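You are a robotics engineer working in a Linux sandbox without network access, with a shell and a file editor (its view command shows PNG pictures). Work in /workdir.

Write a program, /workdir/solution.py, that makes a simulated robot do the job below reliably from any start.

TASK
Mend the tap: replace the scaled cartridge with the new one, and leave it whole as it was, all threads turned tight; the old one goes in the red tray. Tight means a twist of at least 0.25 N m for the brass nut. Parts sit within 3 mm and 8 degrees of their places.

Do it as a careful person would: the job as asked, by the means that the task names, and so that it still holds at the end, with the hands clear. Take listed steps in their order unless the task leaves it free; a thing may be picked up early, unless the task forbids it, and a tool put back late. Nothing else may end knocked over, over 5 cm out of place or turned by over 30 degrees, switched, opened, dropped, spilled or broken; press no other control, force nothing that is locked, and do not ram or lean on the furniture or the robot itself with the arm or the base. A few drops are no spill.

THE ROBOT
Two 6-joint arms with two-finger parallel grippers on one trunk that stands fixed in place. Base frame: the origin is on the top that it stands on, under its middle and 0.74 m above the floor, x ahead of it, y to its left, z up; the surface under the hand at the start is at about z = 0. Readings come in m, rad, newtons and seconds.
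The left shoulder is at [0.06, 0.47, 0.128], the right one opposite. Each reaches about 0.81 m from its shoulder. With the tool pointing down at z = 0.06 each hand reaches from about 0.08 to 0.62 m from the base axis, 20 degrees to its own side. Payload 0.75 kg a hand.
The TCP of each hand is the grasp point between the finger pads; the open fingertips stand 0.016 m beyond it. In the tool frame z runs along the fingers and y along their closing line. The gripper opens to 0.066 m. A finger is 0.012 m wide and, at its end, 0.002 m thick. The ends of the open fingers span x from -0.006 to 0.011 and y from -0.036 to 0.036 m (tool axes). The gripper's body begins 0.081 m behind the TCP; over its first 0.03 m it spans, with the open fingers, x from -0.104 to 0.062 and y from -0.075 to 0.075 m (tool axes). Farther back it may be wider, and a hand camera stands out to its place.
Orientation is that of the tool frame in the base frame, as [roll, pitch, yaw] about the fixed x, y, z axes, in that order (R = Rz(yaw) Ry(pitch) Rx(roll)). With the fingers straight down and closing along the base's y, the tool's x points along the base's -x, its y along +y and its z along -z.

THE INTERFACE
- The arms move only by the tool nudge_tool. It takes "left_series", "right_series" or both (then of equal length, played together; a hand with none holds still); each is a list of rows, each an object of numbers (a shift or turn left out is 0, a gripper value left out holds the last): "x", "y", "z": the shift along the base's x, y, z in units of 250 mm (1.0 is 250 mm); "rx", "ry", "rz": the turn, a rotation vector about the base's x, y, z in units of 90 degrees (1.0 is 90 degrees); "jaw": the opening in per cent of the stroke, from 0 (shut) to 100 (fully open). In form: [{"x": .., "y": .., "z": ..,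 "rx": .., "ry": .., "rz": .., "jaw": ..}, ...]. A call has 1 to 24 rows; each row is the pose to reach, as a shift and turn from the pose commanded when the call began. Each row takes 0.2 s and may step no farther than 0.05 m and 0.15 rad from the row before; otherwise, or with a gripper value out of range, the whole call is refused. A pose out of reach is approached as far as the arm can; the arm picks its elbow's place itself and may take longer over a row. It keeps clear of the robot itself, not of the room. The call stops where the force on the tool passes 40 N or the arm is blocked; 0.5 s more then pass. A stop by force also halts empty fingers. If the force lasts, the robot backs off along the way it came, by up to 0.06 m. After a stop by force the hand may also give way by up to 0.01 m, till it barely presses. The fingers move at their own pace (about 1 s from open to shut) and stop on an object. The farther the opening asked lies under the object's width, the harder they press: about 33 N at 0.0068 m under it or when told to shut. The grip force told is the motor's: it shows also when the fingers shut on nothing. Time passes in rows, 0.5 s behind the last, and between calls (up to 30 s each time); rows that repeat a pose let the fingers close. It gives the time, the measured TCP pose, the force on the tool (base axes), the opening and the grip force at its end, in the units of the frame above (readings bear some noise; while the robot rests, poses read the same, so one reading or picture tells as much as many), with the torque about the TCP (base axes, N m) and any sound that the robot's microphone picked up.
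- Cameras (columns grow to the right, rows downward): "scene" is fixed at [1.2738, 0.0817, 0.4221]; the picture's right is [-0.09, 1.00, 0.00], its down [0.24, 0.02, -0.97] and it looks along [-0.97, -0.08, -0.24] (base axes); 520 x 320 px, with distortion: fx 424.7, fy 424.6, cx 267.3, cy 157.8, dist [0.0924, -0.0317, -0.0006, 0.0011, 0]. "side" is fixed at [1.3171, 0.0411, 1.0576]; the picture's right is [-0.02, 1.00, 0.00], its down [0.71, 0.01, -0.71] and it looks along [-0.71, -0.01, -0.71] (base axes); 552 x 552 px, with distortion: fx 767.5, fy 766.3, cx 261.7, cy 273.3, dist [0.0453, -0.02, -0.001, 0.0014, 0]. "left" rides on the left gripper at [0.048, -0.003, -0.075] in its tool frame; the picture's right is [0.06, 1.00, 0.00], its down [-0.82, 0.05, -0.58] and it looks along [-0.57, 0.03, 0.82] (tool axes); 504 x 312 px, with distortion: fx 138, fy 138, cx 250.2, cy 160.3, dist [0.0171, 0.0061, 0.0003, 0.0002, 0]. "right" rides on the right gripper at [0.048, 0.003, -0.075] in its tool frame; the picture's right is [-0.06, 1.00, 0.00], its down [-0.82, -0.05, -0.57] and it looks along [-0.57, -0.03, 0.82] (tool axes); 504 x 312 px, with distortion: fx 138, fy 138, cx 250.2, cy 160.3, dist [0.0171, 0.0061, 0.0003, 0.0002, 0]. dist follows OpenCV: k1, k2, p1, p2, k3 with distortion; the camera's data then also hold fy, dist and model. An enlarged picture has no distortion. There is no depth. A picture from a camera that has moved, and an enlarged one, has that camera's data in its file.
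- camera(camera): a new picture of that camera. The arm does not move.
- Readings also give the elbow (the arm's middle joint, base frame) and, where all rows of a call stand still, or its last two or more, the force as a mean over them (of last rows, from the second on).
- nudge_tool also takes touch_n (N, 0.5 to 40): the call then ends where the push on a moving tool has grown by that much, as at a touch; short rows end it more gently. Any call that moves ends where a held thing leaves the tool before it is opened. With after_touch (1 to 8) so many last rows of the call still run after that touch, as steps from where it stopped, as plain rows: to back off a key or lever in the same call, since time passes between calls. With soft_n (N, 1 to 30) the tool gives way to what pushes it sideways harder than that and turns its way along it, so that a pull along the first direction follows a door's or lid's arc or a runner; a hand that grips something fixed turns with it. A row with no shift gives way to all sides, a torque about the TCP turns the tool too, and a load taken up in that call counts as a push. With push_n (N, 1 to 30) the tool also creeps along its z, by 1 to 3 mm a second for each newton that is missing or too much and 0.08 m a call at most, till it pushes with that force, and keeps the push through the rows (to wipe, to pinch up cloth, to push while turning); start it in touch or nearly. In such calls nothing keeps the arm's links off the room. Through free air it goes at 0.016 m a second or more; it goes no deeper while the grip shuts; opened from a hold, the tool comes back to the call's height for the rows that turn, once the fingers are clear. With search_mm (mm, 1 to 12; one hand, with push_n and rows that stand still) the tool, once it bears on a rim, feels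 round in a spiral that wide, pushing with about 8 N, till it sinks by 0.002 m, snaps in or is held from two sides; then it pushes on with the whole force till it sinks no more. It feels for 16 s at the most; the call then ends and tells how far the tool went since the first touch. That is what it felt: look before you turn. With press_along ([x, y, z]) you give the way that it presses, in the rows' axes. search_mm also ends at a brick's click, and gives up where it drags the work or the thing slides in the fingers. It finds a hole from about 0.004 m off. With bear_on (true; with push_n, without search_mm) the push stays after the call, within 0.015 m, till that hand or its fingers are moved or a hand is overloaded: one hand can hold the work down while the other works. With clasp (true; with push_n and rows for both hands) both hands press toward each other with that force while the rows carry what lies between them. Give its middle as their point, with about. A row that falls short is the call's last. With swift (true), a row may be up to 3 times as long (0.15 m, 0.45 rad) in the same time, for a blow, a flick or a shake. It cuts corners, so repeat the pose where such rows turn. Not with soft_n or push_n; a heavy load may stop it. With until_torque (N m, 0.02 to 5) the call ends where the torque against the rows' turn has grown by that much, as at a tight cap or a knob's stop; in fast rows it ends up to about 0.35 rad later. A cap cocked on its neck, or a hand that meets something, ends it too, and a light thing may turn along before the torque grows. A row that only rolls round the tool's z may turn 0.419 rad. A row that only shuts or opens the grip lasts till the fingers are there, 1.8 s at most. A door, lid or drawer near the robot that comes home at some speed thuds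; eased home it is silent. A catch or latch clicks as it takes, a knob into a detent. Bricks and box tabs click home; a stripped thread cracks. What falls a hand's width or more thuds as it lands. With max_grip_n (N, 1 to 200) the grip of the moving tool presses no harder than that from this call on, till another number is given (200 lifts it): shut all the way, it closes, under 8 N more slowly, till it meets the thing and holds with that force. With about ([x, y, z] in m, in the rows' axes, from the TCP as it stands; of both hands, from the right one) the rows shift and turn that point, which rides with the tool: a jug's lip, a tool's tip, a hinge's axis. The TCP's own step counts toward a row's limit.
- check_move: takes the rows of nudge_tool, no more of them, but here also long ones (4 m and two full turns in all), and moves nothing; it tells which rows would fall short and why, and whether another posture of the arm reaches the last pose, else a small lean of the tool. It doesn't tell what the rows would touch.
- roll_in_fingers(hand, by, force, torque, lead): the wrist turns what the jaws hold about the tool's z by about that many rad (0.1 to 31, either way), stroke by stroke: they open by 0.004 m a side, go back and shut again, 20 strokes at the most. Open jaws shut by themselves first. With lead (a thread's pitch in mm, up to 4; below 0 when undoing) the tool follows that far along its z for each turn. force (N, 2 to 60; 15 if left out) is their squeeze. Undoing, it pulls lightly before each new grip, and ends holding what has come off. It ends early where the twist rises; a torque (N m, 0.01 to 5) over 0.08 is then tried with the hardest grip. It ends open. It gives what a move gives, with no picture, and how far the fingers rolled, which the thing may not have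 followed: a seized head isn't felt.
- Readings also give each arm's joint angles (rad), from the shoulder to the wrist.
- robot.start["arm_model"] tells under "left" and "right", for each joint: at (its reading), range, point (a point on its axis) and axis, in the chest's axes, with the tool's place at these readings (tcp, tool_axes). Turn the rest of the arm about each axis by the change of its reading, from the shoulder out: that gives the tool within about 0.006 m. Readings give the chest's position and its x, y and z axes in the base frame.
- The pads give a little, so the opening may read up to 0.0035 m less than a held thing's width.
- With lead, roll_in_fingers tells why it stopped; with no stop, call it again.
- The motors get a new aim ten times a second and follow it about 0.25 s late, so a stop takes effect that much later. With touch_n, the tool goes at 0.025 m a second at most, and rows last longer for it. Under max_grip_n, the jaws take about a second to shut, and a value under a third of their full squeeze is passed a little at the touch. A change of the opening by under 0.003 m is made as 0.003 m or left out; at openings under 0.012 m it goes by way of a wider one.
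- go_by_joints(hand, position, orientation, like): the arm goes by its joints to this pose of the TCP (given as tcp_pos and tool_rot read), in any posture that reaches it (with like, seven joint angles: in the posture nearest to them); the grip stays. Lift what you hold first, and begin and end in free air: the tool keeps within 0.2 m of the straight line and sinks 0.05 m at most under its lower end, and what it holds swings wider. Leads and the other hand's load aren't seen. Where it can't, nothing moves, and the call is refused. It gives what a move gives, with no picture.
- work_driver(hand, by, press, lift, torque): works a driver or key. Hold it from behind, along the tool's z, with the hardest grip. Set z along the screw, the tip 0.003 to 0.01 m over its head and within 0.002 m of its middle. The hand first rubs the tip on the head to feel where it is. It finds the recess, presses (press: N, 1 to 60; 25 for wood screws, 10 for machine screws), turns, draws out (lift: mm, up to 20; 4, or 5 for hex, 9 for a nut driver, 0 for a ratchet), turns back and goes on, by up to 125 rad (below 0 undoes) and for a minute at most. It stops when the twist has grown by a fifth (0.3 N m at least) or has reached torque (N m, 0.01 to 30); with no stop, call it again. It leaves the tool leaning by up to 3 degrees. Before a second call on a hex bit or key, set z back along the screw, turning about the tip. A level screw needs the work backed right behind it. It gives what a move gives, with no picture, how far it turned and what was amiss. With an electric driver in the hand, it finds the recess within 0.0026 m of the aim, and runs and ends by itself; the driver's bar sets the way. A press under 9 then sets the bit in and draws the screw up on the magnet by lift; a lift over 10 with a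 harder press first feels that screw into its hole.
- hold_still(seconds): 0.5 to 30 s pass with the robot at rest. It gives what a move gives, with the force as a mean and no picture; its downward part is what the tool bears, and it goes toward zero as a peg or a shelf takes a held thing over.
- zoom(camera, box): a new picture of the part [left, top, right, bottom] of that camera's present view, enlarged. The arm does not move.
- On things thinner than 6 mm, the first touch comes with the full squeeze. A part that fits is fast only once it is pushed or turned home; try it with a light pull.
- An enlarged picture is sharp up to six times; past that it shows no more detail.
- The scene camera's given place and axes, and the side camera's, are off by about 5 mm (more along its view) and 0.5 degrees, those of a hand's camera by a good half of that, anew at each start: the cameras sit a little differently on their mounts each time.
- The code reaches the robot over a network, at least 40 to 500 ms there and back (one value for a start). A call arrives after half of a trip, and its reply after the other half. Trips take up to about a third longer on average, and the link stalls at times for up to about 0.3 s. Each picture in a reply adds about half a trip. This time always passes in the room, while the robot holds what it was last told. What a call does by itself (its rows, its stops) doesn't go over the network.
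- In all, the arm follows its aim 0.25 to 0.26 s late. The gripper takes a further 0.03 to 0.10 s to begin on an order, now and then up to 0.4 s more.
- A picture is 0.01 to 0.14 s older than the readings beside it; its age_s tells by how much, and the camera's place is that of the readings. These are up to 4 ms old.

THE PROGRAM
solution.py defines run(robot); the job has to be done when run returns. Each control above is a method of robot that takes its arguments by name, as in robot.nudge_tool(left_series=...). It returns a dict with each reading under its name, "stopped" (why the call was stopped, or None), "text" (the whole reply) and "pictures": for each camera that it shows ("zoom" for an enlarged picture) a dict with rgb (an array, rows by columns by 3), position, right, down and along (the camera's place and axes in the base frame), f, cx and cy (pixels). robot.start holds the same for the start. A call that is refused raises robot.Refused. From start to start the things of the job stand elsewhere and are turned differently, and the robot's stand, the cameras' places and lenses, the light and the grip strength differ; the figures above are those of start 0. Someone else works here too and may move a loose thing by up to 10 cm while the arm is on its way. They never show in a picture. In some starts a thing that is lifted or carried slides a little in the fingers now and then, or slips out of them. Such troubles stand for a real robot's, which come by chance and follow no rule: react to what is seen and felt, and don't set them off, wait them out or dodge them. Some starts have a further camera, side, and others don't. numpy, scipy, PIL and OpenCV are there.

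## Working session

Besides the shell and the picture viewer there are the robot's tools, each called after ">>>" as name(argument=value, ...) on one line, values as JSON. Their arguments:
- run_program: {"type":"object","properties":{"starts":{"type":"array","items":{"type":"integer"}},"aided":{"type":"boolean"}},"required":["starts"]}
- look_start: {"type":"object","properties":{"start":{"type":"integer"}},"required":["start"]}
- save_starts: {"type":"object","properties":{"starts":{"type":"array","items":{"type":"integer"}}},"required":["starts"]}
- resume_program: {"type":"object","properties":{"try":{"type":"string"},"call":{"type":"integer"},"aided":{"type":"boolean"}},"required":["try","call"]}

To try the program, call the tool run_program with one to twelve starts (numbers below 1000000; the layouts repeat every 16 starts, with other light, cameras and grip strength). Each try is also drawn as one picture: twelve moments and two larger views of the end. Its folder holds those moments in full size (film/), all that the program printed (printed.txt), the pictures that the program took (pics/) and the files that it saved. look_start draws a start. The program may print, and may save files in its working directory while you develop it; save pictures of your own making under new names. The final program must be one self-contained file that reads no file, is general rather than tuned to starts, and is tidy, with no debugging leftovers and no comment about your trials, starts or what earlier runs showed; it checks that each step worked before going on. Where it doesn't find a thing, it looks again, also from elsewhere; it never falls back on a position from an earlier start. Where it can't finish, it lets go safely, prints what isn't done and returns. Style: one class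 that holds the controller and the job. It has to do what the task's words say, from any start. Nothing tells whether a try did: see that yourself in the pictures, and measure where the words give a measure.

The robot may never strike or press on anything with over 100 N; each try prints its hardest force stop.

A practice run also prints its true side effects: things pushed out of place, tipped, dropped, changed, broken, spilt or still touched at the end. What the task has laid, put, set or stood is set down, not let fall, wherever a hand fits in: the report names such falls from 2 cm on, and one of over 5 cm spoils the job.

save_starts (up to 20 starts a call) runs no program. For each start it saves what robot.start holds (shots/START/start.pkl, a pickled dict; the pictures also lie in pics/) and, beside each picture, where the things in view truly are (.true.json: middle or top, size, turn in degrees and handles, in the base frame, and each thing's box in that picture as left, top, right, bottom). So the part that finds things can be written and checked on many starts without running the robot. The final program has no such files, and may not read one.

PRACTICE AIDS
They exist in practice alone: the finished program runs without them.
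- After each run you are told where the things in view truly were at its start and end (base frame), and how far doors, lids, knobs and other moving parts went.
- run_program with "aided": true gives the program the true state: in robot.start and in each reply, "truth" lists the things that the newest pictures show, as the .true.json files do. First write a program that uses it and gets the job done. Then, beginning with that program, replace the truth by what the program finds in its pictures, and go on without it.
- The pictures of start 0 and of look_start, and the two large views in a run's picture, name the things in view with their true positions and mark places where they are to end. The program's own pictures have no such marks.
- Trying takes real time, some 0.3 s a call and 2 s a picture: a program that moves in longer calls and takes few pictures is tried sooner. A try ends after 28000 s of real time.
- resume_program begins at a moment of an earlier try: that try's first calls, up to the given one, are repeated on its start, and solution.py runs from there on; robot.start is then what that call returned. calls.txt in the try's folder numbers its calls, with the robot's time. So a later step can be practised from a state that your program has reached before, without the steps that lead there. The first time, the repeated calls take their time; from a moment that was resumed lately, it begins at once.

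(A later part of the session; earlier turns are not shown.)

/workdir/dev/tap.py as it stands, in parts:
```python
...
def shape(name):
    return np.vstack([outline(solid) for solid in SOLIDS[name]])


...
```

View /workdir/dev/v.png

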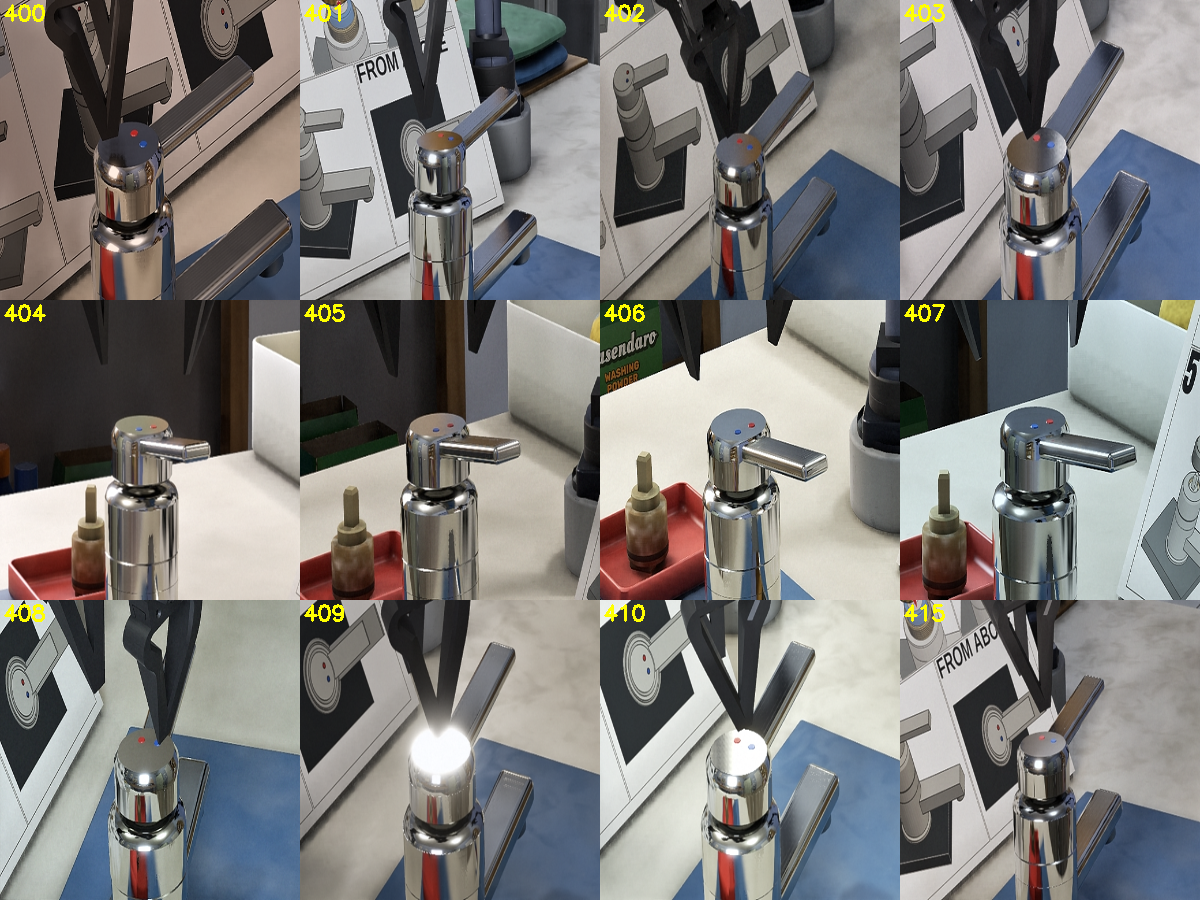

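>>> run_program(starts=[411,412,413,414,421,422,425,431,516,519,520,530])

```text
start 411: the program ran to its end; ended at 807 s after 464 calls; force stops 0; side effects: none; picture: runs/055_start411/film.png
truly, at the start (base frame, m): new cartridge middle [0.448, 0.07, 0.039], turned 86.0 degrees; cover dome middle [0.453, -0.092, 0.104], turned 135.0 degrees; tap lever middle [0.427, -0.066, 0.14], turned 135.0 degrees; red tray top [0.559, -0.233, 0.012], turned 135.0 degrees; tap leaflet middle [0.189, -0.217, 0.133], turned 136.0 degrees; tap body middle [0.433, -0.072, 0.054], turned 135.0 degrees; blue work mat middle [0.445, -0.078, 0.004], turned 135.0 degrees; red tray middle [0.559, -0.233, 0.018], turned 135.0 degrees
truly, at the end (base frame, m): new cartridge middle [0.452, -0.095, 0.105], turned -47.0 degrees; cover dome middle [0.452, -0.095, 0.104], turned 134.0 degrees; tap lever middle [0.426, -0.069, 0.14], turned 135.0 degrees; scaled cartridge middle [0.554, -0.24, 0.043], turned 104.0 degrees; red tray top [0.559, -0.233, 0.012], turned 135.0 degrees; tap leaflet middle [0.189, -0.217, 0.133], turned 136.0 degrees; charcoal towel middle [0.089, -0.709, 0.408], its own corners [[0.239, -0.838, 0.268], [-0.034, -0.573, 0.265], [-0.055, -0.581, 0.27], [0.202, -0.849, 0.265]], 9% lying open; yellow t-shirt middle [0.348, -0.652, 0.036], its own corners (two of the hem, then the upper outer ends) [[0.398, -0.581, 0.006], [0.357, -0.649, 0.005], [0.244, -0.616, 0.005], [0.441, -0.664, 0.005]], the middle of its top edge [0.265, -0.696, 0.006], 20% lying open; tap body middle [0.432, -0.075, 0.054], turned 134.0 degrees; washing tub middle [0.342, -0.645, 0.043], turned 135.0 degrees; red tray middle [0.559, -0.233, 0.018],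 turned 135.0 degrees
the new cartridge sits too high; trying again
The tap is mended.

start 412: the program ran to its end; ended at 823 s after 501 calls; force stops 0; side effects: none; picture: runs/055_start412/film.png
truly, at the start (base frame, m): new cartridge middle [0.331, 0.147, 0.039], turned 65.0 degrees; cover dome middle [0.453, -0.092, 0.104], turned 135.0 degrees; tap lever middle [0.427, -0.066, 0.14], turned 135.0 degrees; red tray top [0.559, -0.233, 0.012], turned 135.0 degrees; tap leaflet middle [0.196, -0.211, 0.133], turned 140.0 degrees; tap body middle [0.433, -0.072, 0.054], turned 135.0 degrees; blue work mat middle [0.445, -0.078, 0.004], turned 135.0 degrees; red tray middle [0.559, -0.233, 0.018], turned 135.0 degrees
truly, at the end (base frame, m): new cartridge middle [0.452, -0.096, 0.105], turned -47.0 degrees; cover dome middle [0.452, -0.094, 0.104], turned 135.0 degrees; tap lever middle [0.427, -0.069, 0.14], turned 133.0 degrees; scaled cartridge middle [0.549, -0.242, 0.043], turned 104.0 degrees; red tray top [0.559, -0.234, 0.012], turned 135.0 degrees; tap leaflet middle [0.196, -0.211, 0.133], turned 140.0 degrees; charcoal towel middle [0.089, -0.709, 0.408], its own corners [[0.239, -0.838, 0.268], [-0.034, -0.573, 0.265], [-0.056, -0.581, 0.271], [0.202, -0.849, 0.265]], 9% lying open; yellow t-shirt middle [0.348, -0.652, 0.036], its own corners (two of the hem, then the upper outer ends) [[0.398, -0.581, 0.006], [0.357, -0.649, 0.005], [0.244, -0.616, 0.005], [0.441, -0.664, 0.005]], the middle of its top edge [0.265, -0.696, 0.006], 20% lying open; tap body middle [0.433, -0.075, 0.054], turned 133.0 degrees; washing tub middle [0.342, -0.645, 0.043], turned 135.0 degrees; red tray middle [0.559, -0.234,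 0.018], turned 135.0 degrees
the new cartridge sits too high; trying again
The tap is mended.

start 413: the program ran to its end; ended at 591 s after 385 calls; force stops 0; side effects: none; picture: runs/055_start413/film.png
truly, at the start (base frame, m): new cartridge middle [0.344, 0.043, 0.039], turned -31.0 degrees; cover dome middle [0.453, -0.092, 0.104], turned 135.0 degrees; tap lever middle [0.427, -0.066, 0.14], turned 135.0 degrees; red tray top [0.559, -0.233, 0.012], turned 135.0 degrees; tap leaflet middle [0.298, -0.248, 0.133], turned 135.0 degrees; tap body middle [0.433, -0.072, 0.054], turned 135.0 degrees; blue work mat middle [0.445, -0.078, 0.004], turned 135.0 degrees; red tray middle [0.559, -0.233, 0.018], turned 135.0 degrees
truly, at the end (base frame, m): new cartridge middle [0.452, -0.092, 0.105], turned -46.0 degrees; cover dome middle [0.452, -0.092, 0.104], turned 135.0 degrees; tap lever middle [0.428, -0.066, 0.14], turned 133.0 degrees; scaled cartridge middle [0.553, -0.24, 0.043], turned 105.0 degrees; red tray top [0.559, -0.233, 0.012], turned 135.0 degrees; tap leaflet middle [0.298, -0.248, 0.133], turned 135.0 degrees; charcoal towel middle [0.089, -0.709, 0.408], its own corners [[0.239, -0.838, 0.268], [-0.034, -0.573, 0.265], [-0.056, -0.581, 0.271], [0.202, -0.849, 0.265]], 9% lying open; yellow t-shirt middle [0.348, -0.652, 0.036], its own corners (two of the hem, then the upper outer ends) [[0.398, -0.581, 0.006], [0.357, -0.649, 0.005], [0.244, -0.616, 0.005], [0.441, -0.664, 0.005]], the middle of its top edge [0.265, -0.696, 0.006], 20% lying open; washing tub middle [0.342, -0.645, 0.043], turned 135.0 degrees; tap body middle [0.433, -0.072, 0.054], turned 135.0 degrees; red tray middle [0.559,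 -0.233, 0.018], turned 135.0 degrees
The tap is mended.

start 414: the program ran to its end; ended at 616 s after 395 calls; force stops 0; side effects: none; picture: runs/055_start414/film.png
truly, at the start (base frame, m): new cartridge middle [0.314, 0.018, 0.039], turned -59.0 degrees; cover dome middle [0.453, -0.092, 0.104], turned 135.0 degrees; tap lever middle [0.427, -0.066, 0.14], turned 135.0 degrees; red tray top [0.559, -0.233, 0.012], turned 135.0 degrees; tap leaflet middle [0.189, -0.236, 0.133], turned 127.0 degrees; tap body middle [0.433, -0.072, 0.054], turned 135.0 degrees; blue work mat middle [0.445, -0.078, 0.004], turned 135.0 degrees; red tray middle [0.559, -0.233, 0.018], turned 135.0 degrees
truly, at the end (base frame, m): new cartridge middle [0.454, -0.092, 0.105], turned -44.0 degrees; cover dome middle [0.453, -0.092, 0.104], turned 135.0 degrees; tap lever middle [0.428, -0.066, 0.14], turned 134.0 degrees; scaled cartridge middle [0.553, -0.24, 0.043], turned 105.0 degrees; red tray top [0.559, -0.233, 0.012], turned 135.0 degrees; tap leaflet middle [0.189, -0.236, 0.133], turned 127.0 degrees; charcoal towel middle [0.089, -0.709, 0.408], its own corners [[0.239, -0.838, 0.268], [-0.034, -0.573, 0.265], [-0.056, -0.581, 0.271], [0.202, -0.849, 0.265]], 9% lying open; yellow t-shirt middle [0.348, -0.652, 0.036], its own corners (two of the hem, then the upper outer ends) [[0.398, -0.581, 0.006], [0.357, -0.649, 0.005], [0.244, -0.616, 0.005], [0.441, -0.664, 0.005]], the middle of its top edge [0.265, -0.696, 0.006], 20% lying open; tap body middle [0.433, -0.072, 0.054], turned 135.0 degrees; washing tub middle [0.342, -0.645, 0.043], turned 135.0 degrees; red tray middle [0.559, -0.233, 0.018], turned 135.0 degrees
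The tap is mended.

start 421: the program ran to its end; ended at 3 s after 2 calls; force stops 0; side effects: none; picture: runs/055_start421/film.png
truly, at the start (base frame, m): new cartridge middle [0.356, 0.052, 0.039], turned 97.0 degrees; cover dome middle [0.262, -0.099, 0.104], turned 45.0 degrees; tap lever middle [0.287, -0.073, 0.14], turned 45.0 degrees; red tray top [0.12, -0.205, 0.012], turned 45.0 degrees; folded t-shirt middle [0.361, 0.675, 0.036], turned 46.0 degrees; folded t-shirt middle [0.365, 0.667, 0.015], turned 44.0 degrees; tap leaflet middle [0.226, 0.195, 0.133], turned 49.0 degrees; pile board middle [0.366, 0.666, 0.003], turned 45.0 degrees; tap body middle [0.281, -0.079, 0.054], turned 45.0 degrees; red tray middle [0.12, -0.205, 0.018], turned 45.0 degrees; blue work mat middle [0.276, -0.092, 0.004], turned 45.0 degrees
truly, at the end (base frame, m): new cartridge middle [0.356, 0.052, 0.039], turned 97.0 degrees; cover dome middle [0.262, -0.099, 0.104], turned 45.0 degrees; tap lever middle [0.287, -0.073, 0.14], turned 45.0 degrees; red tray top [0.12, -0.205, 0.012], turned 45.0 degrees; folded t-shirt middle [0.361, 0.675, 0.036], turned 46.0 degrees; folded t-shirt middle [0.365, 0.667, 0.015], turned 44.0 degrees; tap leaflet middle [0.226, 0.195, 0.133], turned 49.0 degrees; pile board middle [0.366, 0.666, 0.003], turned 45.0 degrees; tap body middle [0.281, -0.079, 0.054], turned 45.0 degrees; red tray middle [0.12, -0.205, 0.018], turned 45.0 degrees; blue work mat middle [0.276, -0.092, 0.004], turned 45.0 degrees
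Stopped: the mat with the tap isn't seen. Not done: find the tap, have the new cartridge at hand, take the lever off, take the dome off, take the nut off, put the old cartridge in the tray, fit the new cartridge, put the nut on, tighten the nut, put the dome on, put the lever on, press the lever home, take the hands away.

start 422: the program ran to its end; ended at 727 s after 413 calls; force stops 0; side effects: none; picture: runs/055_start422/film.png
truly, at the start (base frame, m): new cartridge middle [0.426, 0.054, 0.039], turned 103.0 degrees; cover dome middle [0.262, -0.099, 0.104], turned 45.0 degrees; tap lever middle [0.287, -0.073, 0.14], turned 45.0 degrees; red tray top [0.12, -0.205, 0.012], turned 45.0 degrees; tap body middle [0.281, -0.079, 0.054], turned 45.0 degrees; folded t-shirt middle [0.361, 0.675, 0.036], turned 46.0 degrees; folded t-shirt middle [0.365, 0.667, 0.015], turned 44.0 degrees; tap leaflet middle [0.21, 0.204, 0.133], turned 36.0 degrees; blue work mat middle [0.276, -0.092, 0.004], turned 45.0 degrees; red tray middle [0.12, -0.205, 0.018], turned 45.0 degrees; pile board middle [0.366, 0.666, 0.003], turned 45.0 degrees
truly, at the end (base frame, m): new cartridge middle [0.26, -0.099, 0.105], turned -133.0 degrees; cover dome middle [0.26, -0.098, 0.104], turned 46.0 degrees; tap lever middle [0.285, -0.073, 0.14], turned 46.0 degrees; scaled cartridge middle [0.123, -0.211, 0.043], turned 75.0 degrees; red tray top [0.12, -0.205, 0.012], turned 45.0 degrees; tap leaflet middle [0.21, 0.204, 0.133], turned 36.0 degrees; red tray middle [0.12, -0.205, 0.018], turned 45.0 degrees; tap body middle [0.279, -0.079, 0.054], turned 46.0 degrees; blue work mat middle [0.276, -0.092, 0.004], turned 45.0 degrees; folded t-shirt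 middle [0.361, 0.675, 0.036], turned 46.0 degrees
the new cartridge sits too high; trying again
The tap is mended.

start 425: the program ran to its end; ended at 749 s after 474 calls; force stops 0; side effects: none; picture: runs/055_start425/film.png
truly, at the start (base frame, m): new cartridge middle [0.491, 0.108, 0.017], turned 127.0 degrees; cover dome middle [0.453, -0.092, 0.104], turned 135.0 degrees; tap lever middle [0.427, -0.066, 0.14], turned 135.0 degrees; red tray top [0.559, -0.233, 0.012], turned 135.0 degrees; tap leaflet middle [0.186, -0.24, 0.133], turned 130.0 degrees; tap body middle [0.433, -0.072, 0.054], turned 135.0 degrees; blue work mat middle [0.445, -0.078, 0.004], turned 135.0 degrees; red tray middle [0.559, -0.233, 0.018], turned 135.0 degrees
truly, at the end (base frame, m): new cartridge middle [0.453, -0.092, 0.105], turned 135.0 degrees; cover dome middle [0.454, -0.092, 0.104], turned 135.0 degrees; tap lever middle [0.428, -0.066, 0.14], turned 134.0 degrees; scaled cartridge middle [0.554, -0.24, 0.043], turned 106.0 degrees; red tray top [0.559, -0.233, 0.012], turned 135.0 degrees; tap leaflet middle [0.186, -0.24, 0.133], turned 130.0 degrees; charcoal towel middle [0.089, -0.709, 0.408], its own corners [[0.239, -0.838, 0.268], [-0.033, -0.573, 0.265], [-0.055, -0.581, 0.271], [0.202, -0.849, 0.265]], 9% lying open; yellow t-shirt middle [0.348, -0.652, 0.036], its own corners (two of the hem, then the upper outer ends) [[0.398, -0.581, 0.006], [0.357, -0.649, 0.005], [0.244, -0.616, 0.005], [0.441, -0.664, 0.005]], the middle of its top edge [0.265, -0.696, 0.006], 20% lying open; tap body middle [0.433, -0.072, 0.054], turned 135.0 degrees; washing tub middle [0.342, -0.645, 0.043], turned 135.0 degrees; red tray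 middle [0.559, -0.233, 0.018], turned 135.0 degrees
the new cartridge sits too high; trying again
The tap is mended.

start 431: the simulator could not run this start; take another

start 516: the program ran to its end; ended at 653 s after 410 calls; force stops 0; side effects: none; picture: runs/055_start516/film.png
truly, at the start (base frame, m): new cartridge middle [0.303, -0.01, 0.039], turned 111.0 degrees; cover dome middle [0.453, -0.092, 0.104], turned 135.0 degrees; tap lever middle [0.427, -0.066, 0.14], turned 135.0 degrees; red tray top [0.559, -0.233, 0.012], turned 135.0 degrees; tap leaflet middle [0.179, -0.222, 0.133], turned 132.0 degrees; tap body middle [0.433, -0.072, 0.054], turned 135.0 degrees; blue work mat middle [0.445, -0.078, 0.004], turned 135.0 degrees; red tray middle [0.559, -0.233, 0.018], turned 135.0 degrees
truly, at the end (base frame, m): new cartridge middle [0.453, -0.093, 0.105], turned 134.0 degrees; cover dome middle [0.452, -0.093, 0.104], turned 135.0 degrees; tap lever middle [0.427, -0.067, 0.14], turned 134.0 degrees; scaled cartridge middle [0.554, -0.239, 0.043], turned 105.0 degrees; red tray top [0.559, -0.233, 0.012], turned 135.0 degrees; tap leaflet middle [0.179, -0.222, 0.133], turned 132.0 degrees; charcoal towel middle [0.089, -0.709, 0.408], its own corners [[0.239, -0.838, 0.268], [-0.034, -0.573, 0.265], [-0.055, -0.581, 0.27], [0.203, -0.849, 0.265]], 9% lying open; yellow t-shirt middle [0.348, -0.652, 0.036], its own corners (two of the hem, then the upper outer ends) [[0.398, -0.581, 0.006], [0.357, -0.649, 0.005], [0.244, -0.616, 0.005], [0.441, -0.664, 0.005]], the middle of its top edge [0.265, -0.696, 0.006], 20% lying open; tap body middle [0.433, -0.073, 0.054], turned 135.0 degrees; washing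 tub middle [0.342, -0.645, 0.043], turned 135.0 degrees; red tray middle [0.559, -0.233, 0.018], turned 135.0 degrees
The tap is mended.

start 519: the program ran to its end; ended at 748 s after 488 calls; force stops 0; side effects: none; picture: runs/055_start519/film.png
truly, at the start (base frame, m): new cartridge middle [0.408, 0.084, 0.039], turned 116.0 degrees; cover dome middle [0.453, -0.092, 0.104], turned 135.0 degrees; tap lever middle [0.427, -0.066, 0.14], turned 135.0 degrees; red tray top [0.559, -0.233, 0.012], turned 135.0 degrees; tap leaflet middle [0.206, -0.199, 0.133], turned 135.0 degrees; tap body middle [0.433, -0.072, 0.054], turned 135.0 degrees; blue work mat middle [0.445, -0.078, 0.004], turned 135.0 degrees; red tray middle [0.559, -0.233, 0.018], turned 135.0 degrees
truly, at the end (base frame, m): new cartridge middle [0.453, -0.092, 0.105], turned 135.0 degrees; cover dome middle [0.453, -0.091, 0.104], turned 135.0 degrees; tap lever middle [0.428, -0.066, 0.14], turned 134.0 degrees; scaled cartridge middle [0.553, -0.24, 0.043], turned 105.0 degrees; red tray top [0.559, -0.233, 0.012], turned 135.0 degrees; tap leaflet middle [0.206, -0.199, 0.133], turned 135.0 degrees; charcoal towel middle [0.089, -0.709, 0.408], its own corners [[0.239, -0.838, 0.268], [-0.034, -0.573, 0.265], [-0.056, -0.581, 0.271], [0.202, -0.849, 0.265]], 9% lying open; yellow t-shirt middle [0.348, -0.652, 0.036], its own corners (two of the hem, then the upper outer ends) [[0.398, -0.581, 0.006], [0.357, -0.649, 0.005], [0.244, -0.616, 0.005], [0.441, -0.664, 0.005]], the middle of its top edge [0.265, -0.696, 0.006], 20% lying open; tap body middle [0.433, -0.072, 0.054], turned 135.0 degrees; washing tub middle [0.342, -0.645, 0.043], turned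 135.0 degrees; red tray middle [0.559, -0.233, 0.018], turned 135.0 degrees
the new cartridge slipped out of the fingers; trying again
the new cartridge sits too high; trying again
The tap is mended.

start 520: the program ran to its end; ended at 743 s after 457 calls; force stops 0; side effects: none; picture: runs/055_start520/film.png
truly, at the start (base frame, m): new cartridge middle [0.344, 0.16, 0.039], turned 40.0 degrees; cover dome middle [0.453, -0.092, 0.104], turned 135.0 degrees; tap lever middle [0.427, -0.066, 0.14], turned 135.0 degrees; red tray top [0.559, -0.233, 0.012], turned 135.0 degrees; tap leaflet middle [0.214, -0.208, 0.133], turned 131.0 degrees; tap body middle [0.433, -0.072, 0.054], turned 135.0 degrees; blue work mat middle [0.445, -0.078, 0.004], turned 135.0 degrees; red tray middle [0.559, -0.233, 0.018], turned 135.0 degrees
truly, at the end (base frame, m): new cartridge middle [0.453, -0.092, 0.105], turned -45.0 degrees; cover dome middle [0.452, -0.093, 0.104], turned 135.0 degrees; tap lever middle [0.428, -0.066, 0.14], turned 135.0 degrees; scaled cartridge middle [0.554, -0.241, 0.043], turned 106.0 degrees; red tray top [0.559, -0.233, 0.012], turned 135.0 degrees; tap leaflet middle [0.214, -0.208, 0.133], turned 131.0 degrees; charcoal towel middle [0.089, -0.709, 0.408], its own corners [[0.239, -0.838, 0.268], [-0.034, -0.573, 0.265], [-0.055, -0.581, 0.27], [0.202, -0.849, 0.265]], 9% lying open; yellow t-shirt middle [0.348, -0.652, 0.036], its own corners (two of the hem, then the upper outer ends) [[0.398, -0.581, 0.006], [0.357, -0.649, 0.005], [0.244, -0.616, 0.005], [0.441, -0.664, 0.005]], the middle of its top edge [0.265, -0.696, 0.006], 20% lying open; tap body middle [0.433, -0.072, 0.054], turned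 135.0 degrees; washing tub middle [0.342, -0.645, 0.043], turned 135.0 degrees; red tray middle [0.559, -0.233, 0.018], turned 135.0 degrees
the new cartridge sits too high; trying again
The tap is mended.

start 530: the program ran to its end; ended at 906 s after 444 calls; force stops 0; side effects: none; picture: runs/055_start530/film.png
truly, at the start (base frame, m): new cartridge middle [0.331, 0.147, 0.039], turned -169.0 degrees; cover dome middle [0.453, -0.092, 0.104], turned 135.0 degrees; tap lever middle [0.427, -0.066, 0.14], turned 135.0 degrees; red tray top [0.559, -0.233, 0.012], turned 135.0 degrees; tap leaflet middle [0.205, -0.199, 0.133], turned 136.0 degrees; tap body middle [0.433, -0.072, 0.054], turned 135.0 degrees; blue work mat middle [0.445, -0.078, 0.004], turned 135.0 degrees; red tray middle [0.559, -0.233, 0.018], turned 135.0 degrees
truly, at the end (base frame, m): new cartridge middle [0.453, -0.092, 0.105], turned 134.0 degrees; cover dome middle [0.453, -0.092, 0.104], turned 135.0 degrees; tap lever middle [0.427, -0.066, 0.14], turned 135.0 degrees; scaled cartridge middle [0.556, -0.239, 0.043], turned 105.0 degrees; red tray top [0.559, -0.233, 0.012], turned 135.0 degrees; tap leaflet middle [0.205, -0.199, 0.133], turned 136.0 degrees; charcoal towel middle [0.089, -0.709, 0.408], its own corners [[0.239, -0.838, 0.268], [-0.034, -0.573, 0.265], [-0.056, -0.581, 0.271], [0.202, -0.849, 0.265]], 9% lying open; yellow t-shirt middle [0.348, -0.652, 0.036], its own corners (two of the hem, then the upper outer ends) [[0.398, -0.581, 0.006], [0.357, -0.649, 0.005], [0.244, -0.616, 0.005], [0.441, -0.664, 0.005]], the middle of its top edge [0.265, -0.696, 0.006], 20% lying open; washing tub middle [0.342, -0.645, 0.043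], turned 135.0 degrees; tap body middle [0.433, -0.072, 0.054], turned 135.0 degrees; red tray middle [0.559, -0.233, 0.018], turned 135.0 degrees
The tap is mended.
```

```bash
cd /workdir && ls runs/055_start421/pics; sed -n '1,125p' src/5_see.py; python - <<'E'
import cv2,numpy as np,glob
d='/workdir/runs/055_start421/pics/'
ims=[cv2.imread(f) for f in sorted(glob.glob(d+'000_*.png'))]
ims=[cv2.resize(i,(int(i.shape[1]*480/i.shape[0]),480)) for i in ims]
rows=[np.hstack(ims[:2]),np.hstack(ims[2:])]; w=max(r.shape[1] for r in rows)
cv2.imwrite('/workdir/dev/v.png',np.vstack([np.pad(r,((0,0),(0,w-r.shape[1]),(0,0))) for r in rows]))
E
```

```text
000_left.json
000_left.png
000_right.json
000_right.png
000_scene.json
000_scene.png
000_side.json
000_side.png
001_scene.json
001_scene.png
002_side.json
002_side.png

    # ---- Seeing ----

    @staticmethod
    def given_pose(shot):
        return rigid([shot["right"], shot["down"], shot["along"]], shot["position"])

    def picture(self, camera, shot):
        rgb = np.asarray(shot["rgb"], np.float32)
        f, c = np.array([shot["f"], shot.get("fy", shot["f"])]), np.array([shot["cx"], shot["cy"]]) - 0.5
        pic = dict(camera=camera, rgb=rgb, f=f, c=c, dist=np.array(shot.get("dist", np.zeros(5)), float), least=0.8,
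                   field=1.3 * ((np.maximum(c, rgb.shape[1::-1] - c) / f) ** 2).sum(), given=self.given_pose(shot))
        if camera in self.arms:
            pic.update(q=self.joints(camera), opening=self.now[camera + "_gripper_width"])
        self.place_camera(pic, self.state)
        pic["mask"] = self.hidden(pic, [])
        return pic

    def look(self, camera):
        return self.picture(camera, self.call("camera", camera=camera)["pictures"][camera])

    def close_up(self, camera, point, radius):
        """An enlarged picture of what lies within that radius of the point."""
        wide = self.picture(camera, self.shots[camera])
        size = np.array(wide["rgb"].shape[1::-1])
        uv = project(wide, point + radius * np.vstack([np.eye(3), -np.eye(3)]))
        half = size * np.clip((np.ptp(uv, axis=0) / size).max(), 0.18, 1) / 2
        middle = ((uv.min(0) + uv.max(0)) / 2).clip(half, size - half)
        box = np.r_[middle - half, middle + half].round().astype(int).tolist()
        return self.picture(camera, self.call("zoom", camera=camera, box=box)["pictures"]["zoom"])

    def place_camera(self, pic, state):
        """Sets the picture's camera pose by that state; gives how it moves with the state."""
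        camera, moves = pic["camera"], np.zeros((6, STATES))
        if camera in self.arms:
            tool, points, axes = self.forward(camera, pic["q"] + state[AT[camera]])
            eye = state[AT[camera + " eye"]]
            pic["tool"] = nudged(tool, state[AT["jitter"]])
            pic["T"] = pic["tool"] @ self.mount[camera] @ pose(rot(eye[3:]), eye[:3])
            moves[:, AT[camera]] = np.vstack([np.cross(points, axes).T, axes.T])
            moves[:, AT[camera + " eye"]] = twists(pic["T"])
            moves[:, AT["jitter"]] = twists(pose(p=tool[:3, 3]))
        else:
            pic["T"] = pic["given"] @ pose(rot(state[AT[camera]][3:]), state[AT[camera]][:3])
            moves[:, AT[camera]] = twists(pic["T"])
        return moves

    def hidden(self, pic, names):
        """A mask of what the fingers and these things cover."""
        mask = np.zeros(pic["rgb"].shape[:2], np.uint8)
        for name in names:
            for solid in SOLIDS[name]:
                paint(mask, pic, put(self.pose_of(name), outline(solid)))
        if "tool" in pic:
            for side in (-1, 1):
                paint(mask, pic, put(pic["tool"], (FINGER + [0, pic["opening"] / 2, 0]) * [1, side, 1]))
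        return mask

    def register(self, pic, reaches=(10, 5, 3)):
        """Corrects the state by the boxes' edges in a picture, sought within so many pixels in turn.
        Gives, for each box, how many edge points agree and how many were in view."""
        camera, before, cov = pic["camera"], self.state, self.cov.copy()
        cov[AT["jitter"], AT["jitter"]] = np.diag(SPREADS["jitter"]) ** 2
        if camera in self.arms:
            moved = np.abs(pic["q"] - self.last_joints[camera])[:5].sum()
            cov[AT[camera], AT[camera]] += np.eye(6) * 0.002 ** 2 * moved
            self.last_joints[camera] = pic["q"]
        tall = self.things(but=BOXES) + [self.held] * bool(self.held)
        state, agreed = before.copy(), {}
        for reach in reaches:
            self.place_camera(pic, state)
            mask = cv2.dilate(self.hidden(pic, tall), np.ones((5, 5)))
            edges = {box: find_edges(pic, box, flat(*state[AT[box]]), reach, mask) for box in BOXES}
            for spread in np.maximum(reach / np.array([3, 6, 9]) - 0.3, 0.4):
                moves = self.place_camera(pic, state)
                H, b = np.zeros((STATES, STATES)), np.zeros(STATES)
                for box, (E, at, normal, in_view) in edges.items():
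                    agreed[box] = 0, in_view
                    if len(E) < 6:
                        continue
                    T, side = flat(*state[AT[box]]), E[:, 10].astype(int)
                    error, rate = edge_errors(pic, T, E, at, normal)
                    J = -rate @ moves
                    J[:, AT[box]] += rate @ twists(pose(p=T[:3, 3]))[:, [0, 1, 5]]
                    shared = np.bincount(side)[side] * (0.18 if box == "tray" else 0.03)
                    weight = 1 / (1 + (error / (1.5 * spread)) ** 2) / (spread ** 2 + shared)
                    H += J.T @ (J * weight[:, None])
                    b += J.T @ (weight * (J @ (state - before) - error))
                    agreed[box] = int((np.abs(error) < 1).sum()), in_view
                after = np.linalg.solve(np.eye(STATES) + cov @ H, cov)
                state = before + after @ b
        state[AT["jitter"]] = after[AT["jitter"], :] = after[:, AT["jitter"]] = 0
        self.believe(state, (after + after.T) / 2, [pic])
        return agreed

    def believe(self, state, cov, pics=()):
        """Takes on a state, and places these pictures by it. Loose things keep their places by the mat."""
        carried = flat(*state[AT["mat"]]) @ inv(self.where("mat"))
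        self.loose = {name: carried @ T for name, T in self.loose.items()}
        self.state, self.cov, self.leaflet = state, cov, carried @ self.leaflet
        for pic in pics:
            self.place_camera(pic, state)

    def doubt(self, box, shift, turn):
        """Allows that a box may have moved by about so much."""
        self.cov[AT[box], AT[box]] += np.diag([shift, shift, turn]) ** 2

    def see(self):
        """A new picture from the hand in use, by which the hand finds where it is."""
        pic = self.look(self.hand)
        for box, (agreed, in_view) in self.register(pic).items():
            if box in LOOKS and agreed < 0.3 * in_view - 6:
                self.find_again(box, pic)
        return pic

    def find_work_place(self, pics):
        """Finds the mat with the tap and the tray on it in the fixed cameras' pictures; tells whether it did."""
        state, cov = self.state, self.cov
        for _, T in seek(pics, LOOKS["work place"], flat(0.4, 0, 0), [0.022, 0.022, 0, 0, 0, TURN / 48],
                         [14, 22, 0, 0, 0, 24], doubt=0, tries=8):
            guess, together = state.copy(), np.zeros((STATES, 3))
            for box, middle in (("plate", [0, 0, 0]), ("mat", [0.015, -0.005, 0]), ("tray", [-0.175, 0.025, 0])):
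                dx, dy, _ = T[:3, :3] @ middle
                guess[AT[box]] = T[0, 3] + dx, T[1, 3] + dy, yaw_of(T)
                together[AT[box]] = np.array([[1, 0, -dy], [0, 1, dx], [0, 0, 1]]) * [0.02, 0.02, 0.06]
```

View /workdir/dev/v.png

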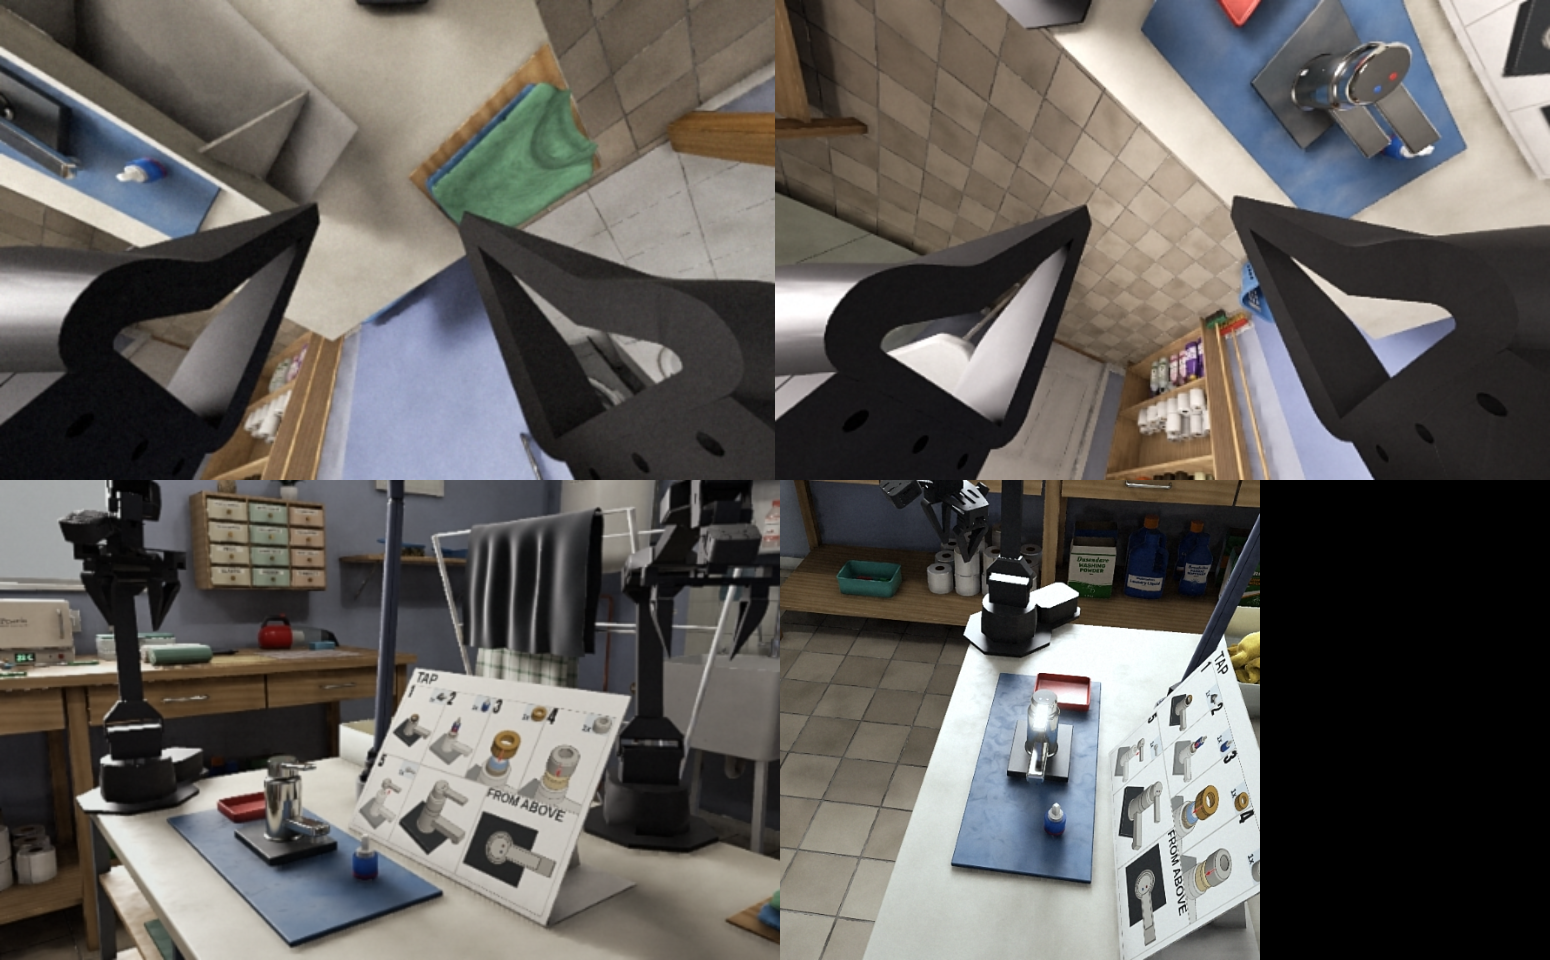

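```bash
cd /workdir && sed -n '125,170p' src/5_see.py; ls shots | wc -l; ls shots | sort -n | tr '\n' ' '; grep -n -A32 "^def seek" src/2_vision.py; grep -n -A32 "^def find_edges" src/2_vision.py
```

```text
                together[AT[box]] = np.array([[1, 0, -dy], [0, 1, dx], [0, 0, 1]]) * [0.02, 0.02, 0.06]
            self.believe(guess, cov + together @ together.T)
            agreed, in_view = np.sum([self.register(pic, (14, 7, 4, 3))["mat"] for pic in pics], 0)
            if agreed > max(0.55 * in_view, 50):
                return True
            self.believe(state, cov, pics)
        return False

    def find_again(self, box, pic):
        """Finds the tray or the tap's plate anew, if the picture shows its edges near by or where its colours are."""
        state, cov = self.state.copy(), self.cov.copy()
        score, T = seek([pic], LOOKS[box], self.where(box), [0.01, 0.01, 0, 0, 0, 0.15], [16, 16, 0, 0, 0, 10])[0]
        if score > max(0.7, rating([pic], LOOKS[box], self.where(box)[None], 0)[0] + 0.05):
            self.state[AT[box]] = *T[:2, 3], yaw_of(T)
        self.doubt(box, 0.006, 0.1)
        agreed, in_view = self.register(pic)[box]
        if agreed < max(0.5 * in_view, 25):
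            self.believe(state, cov, [pic])

    def find_leaflet(self, pics):
        """Looks for the leaflet behind the mat, and notes its place if that is clearly another than thought."""
        for pic in pics:
            self.place_camera(pic, self.state)
        look, edge = LOOKS["leaflet"], self.where("mat") @ flat(0, BOXES["mat"][1] / 2, 0)
        score, T = max((seek([pic], look, edge @ flat(0, 0.096, 0), [0.012, 0.012, 0, 0, 0, 0.05], [25, 8, 0, 0, 0, 10],
                             axes=edge[:3, :3], doubt=0)[0] for pic in pics), key=lambda fit: fit[0])
        showing = [pic for pic in pics if rating([pic], look, T[None], 0.01) > FAIR]
        if score > SURE and showing:
            T = seek(showing, look, T, [0.01, 0.01, 0, 0, 0, 0.05], [0] * 6, doubt=0, tries=1)[0][1]
            if length(put(T - self.leaflet, on_leaflet((-0.2, 0), (0.2, 0)))).max() > 0.022:
                self.leaflet = T

    def in_sight(self, pic, P, but=()):
        """Which of the points the camera sees past the things that it knows of."""
        rays = P[:, None] + unit(pic["T"][:3, 3] - P)[:, None] * np.r_[0.002:0.1:0.004, 0.1:0.5:0.01][:, None]
        before = length(rays - P[:, None]) < length(pic["T"][:3, 3] - P)[:, None]
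        return inside(pic, project(pic, P)) & ~(before & (self.clearance(rays, but, True) < -0.001)).any(1)

    def match(self, name, pic, T, steps, counts=(0,) * 6, **how):
        """The likeness and the pose of a part near the pose T, by what can be seen of it there."""
        shown = self.in_sight(pic, put(T, LOOKS[name][:, :3]), [name])
        if shown.mean() < 0.1:
            return 0.0, T
        how = dict(dict(pivot=PARTS[name].middle, tries=1 + any(counts)), **how)
        score, T = seek([pic], LOOKS[name][shown], T, steps, counts, **how)[0]
        return score * min(shown.mean() / 0.3, 1), T
27
0 1 2 3 4 5 6 8 9 10 11 12 13 14 15 16 17 20 21 22 23 25 31 37 39 41 55 292:def seek(pics, look, T, steps, counts, pivot=np.zeros(3), axes=np.eye(3), doubt=0.01, tries=2):
293-    """Seeks a thing so many steps either way from the pose T: three shifts along the axes and three turns
294-    about them, round its pivot. Going far costs doubt. Gives the fits as (likeness, pose), the best first."""
295-    random, free = np.random.default_rng(0), np.flatnonzero(steps)
296-    scale = (np.kron(np.eye(2), axes) * steps)[:, free]
297-
298-    def merit(x, within):
299-        return rating(pics, look, jolted(T, pivot, x @ scale.T), within * steps[0]) - doubt * np.log1p(dot(x, x))
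300-
301-    seeds = grid(*[np.arange(-counts[k], counts[k] + 1) for k in free])
302-    score, fits = merit(seeds, 1), []
303-    for _ in range(tries):
304-        x, cov = seeds[score.argmax()], 0.5 * np.eye(len(free))
305-        score[length(seeds - x) < 2.5] = -1
306-        for _ in range(9):
307-            tried = random.multivariate_normal(x, cov, 160)
308-            best = tried[np.argsort(-merit(tried, np.sqrt(cov[0, 0])))[:16]]
309-            cov = 0.15 * cov + 0.85 * (best - x).T @ (best - x) / len(best)
310-            x = best.mean(0)
311-        fits.append((merit(x[None], 0)[0], jolted(T, pivot, scale @ x)))
312-    return sorted(fits, key=lambda fit: -fit[0])
313-
314-
315-def climb(pics, look, poses, pivot):
316-    """The pose that fits best, bred from the best of many by ever smaller jolts."""
317-    random, step = np.random.default_rng(0), 0.003
318-    poses = poses[np.argsort(-rating(pics, look, poses, 0.004))[:1500]]
319-    while step > 0.0006:
320-        jolts = random.normal(size=(len(poses), 6000 // len(poses) + 2, 6)) * np.repeat([0.7 * step, 25 * step], 3)
321-        jolts[:, 0] = 0
322-        brood = jolted(poses[:, None], pivot, jolts)
323-        score = rating(pics, look, brood.reshape(-1, 4, 4), step).reshape(len(poses), -1)
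324-        best = np.argsort(-score.max(1))[:len(poses) * 2 // 5 + 1]
89:def find_edges(pic, name, T, reach, mask):
90-    """Seeks the box's outline within reach pixels: the points found, their pixels and normals,
91-    and how many were in view."""
92-    E = box_edges(name, put(inv(T), pic["T"][:3, 3]))
93-    P, along, across = limb(E, T, pic["T"][:3, 3])
94-    at = project(pic, P)
95-    along = unit(project(pic, P + 1e-4 * along) - at)
96-    normal = along[:, ::-1] * [1, -1]
97-    normal *= np.sign(dot(normal, project(pic, P + 1e-4 * across) - at))[:, None]
98-    s = np.arange(-reach - 4, reach + 4.01, 0.5)
99-    uv = at[:, None] + s[:, None] * normal[:, None]
100-    colour = sum(sample(pic["rgb"], uv + k * along[:, None]) for k in (-1, 0, 1)) / 3
101-    free = inside(pic, uv) & (put(inv(pic["T"]), P)[:, 2:] > 0.01) & (sample(mask, uv, cv2.INTER_NEAREST) == 0)
102-    free = free & np.roll(free, 5, 1) & np.roll(free, -5, 1) & (np.abs(s) <= reach)
103-    logs = gaussian_filter1d(np.log(colour + 12), 1.2, axis=1)
104-    score = edge_score(name, np.roll(logs, 5, 1), np.roll(logs, -5, 1)) * free * (1 - 0.5 * (s / reach) ** 2).clip(0)
105-    i, j = np.arange(len(E)), score.argmax(1)
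106-    found = score[i, j] > 0.05
107-    j = j.clip(8, len(s) - 9)
108-    near = colour[i[:, None], j[:, None] + np.arange(-8, 9)]
109-    change = np.array([-1.0, 0, 1]) if name == "plate" else (near[:, -3:].mean(1) - near[:, :3].mean(1))[:, None]
110-    slope = gaussian_filter1d(dot(near, change), 1.3, axis=1, order=1, mode="nearest")
111-    k = slope[:, 1:-1].argmax(1) + 1
112-    before, peak, after = slope[i, k - 1], slope[i, k], slope[i, k + 1]
113-    fine = (0.5 * (before - after) / np.minimum(before - 2 * peak + after, -1e-9)).clip(-1, 1)
114-    at = at + (s[j] + 0.5 * (k - 8 + fine))[:, None] * normal
115-    return E[found], at[found], normal[found], int(free[:, len(s) // 2].sum())
116-
117-
118-def edge_errors(pic, T, E, at, normal):
119-    """How far the outline lies from the edges found (pixels), and how that changes as the box moves."""
120-    P = limb(E, T, pic["T"][:3, 3])[0]
121-    expected = project(pic, P)
```

>>> save_starts(starts=[421,437,438,453,454,469,470,485,486,501,502,517,518,533,534,549,550,565,566,581])

```text
shots/421: start.pkl, pics/000_scene.true.json, pics/000_right.true.json, pics/000_left.true.json, pics/000_side.true.json
shots/437: start.pkl, pics/000_scene.true.json, pics/000_right.true.json, pics/000_left.true.json, pics/000_side.true.json
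shots/438: start.pkl, pics/000_scene.true.json, pics/000_right.true.json, pics/000_left.true.json, pics/000_side.true.json
shots/453: start.pkl, pics/000_scene.true.json, pics/000_right.true.json, pics/000_left.true.json, pics/000_side.true.json
shots/454: start.pkl, pics/000_scene.true.json, pics/000_right.true.json, pics/000_left.true.json, pics/000_side.true.json
shots/469: start.pkl, pics/000_scene.true.json, pics/000_right.true.json, pics/000_left.true.json, pics/000_side.true.json
shots/470: start.pkl, pics/000_scene.true.json, pics/000_right.true.json, pics/000_left.true.json, pics/000_side.true.json
shots/485: start.pkl, pics/000_scene.true.json, pics/000_right.true.json, pics/000_left.true.json, pics/000_side.true.json
shots/486: start.pkl, pics/000_scene.true.json, pics/000_right.true.json, pics/000_left.true.json, pics/000_side.true.json
shots/501: start.pkl, pics/000_scene.true.json, pics/000_right.true.json, pics/000_left.true.json, pics/000_side.true.json
shots/502: start.pkl, pics/000_scene.true.json, pics/000_right.true.json, pics/000_left.true.json, pics/000_side.true.json
shots/517: start.pkl, pics/000_scene.true.json, pics/000_right.true.json, pics/000_left.true.json, pics/000_side.true.json
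shots/518: start.pkl, pics/000_scene.true.json, pics/000_right.true.json, pics/000_left.true.json, pics/000_side.true.json
shots/533: start.pkl, pics/000_scene.true.json, pics/000_right.true.json, pics/000_left.true.json, pics/000_side.true.json
shots/534: start.pkl, pics/000_scene.true.json, pics/000_right.true.json, pics/000_left.true.json, pics/000_side.true.json
shots/549: start.pkl, pics/000_scene.true.json, pics/000_right.true.json, pics/000_left.true.json, pics/000_side.true.json
shots/550: start.pkl, pics/000_scene.true.json, pics/000_right.true.json, pics/000_left.true.json, pics/000_side.true.json
shots/565: start.pkl, pics/000_scene.true.json, pics/000_right.true.json, pics/000_left.true.json, pics/000_side.true.json
shots/566: start.pkl, pics/000_scene.true.json, pics/000_right.true.json, pics/000_left.true.json, pics/000_side.true.json
shots/581: start.pkl, pics/000_scene.true.json, pics/000_right.true.json, pics/000_left.true.json, pics/000_side.true.json
```

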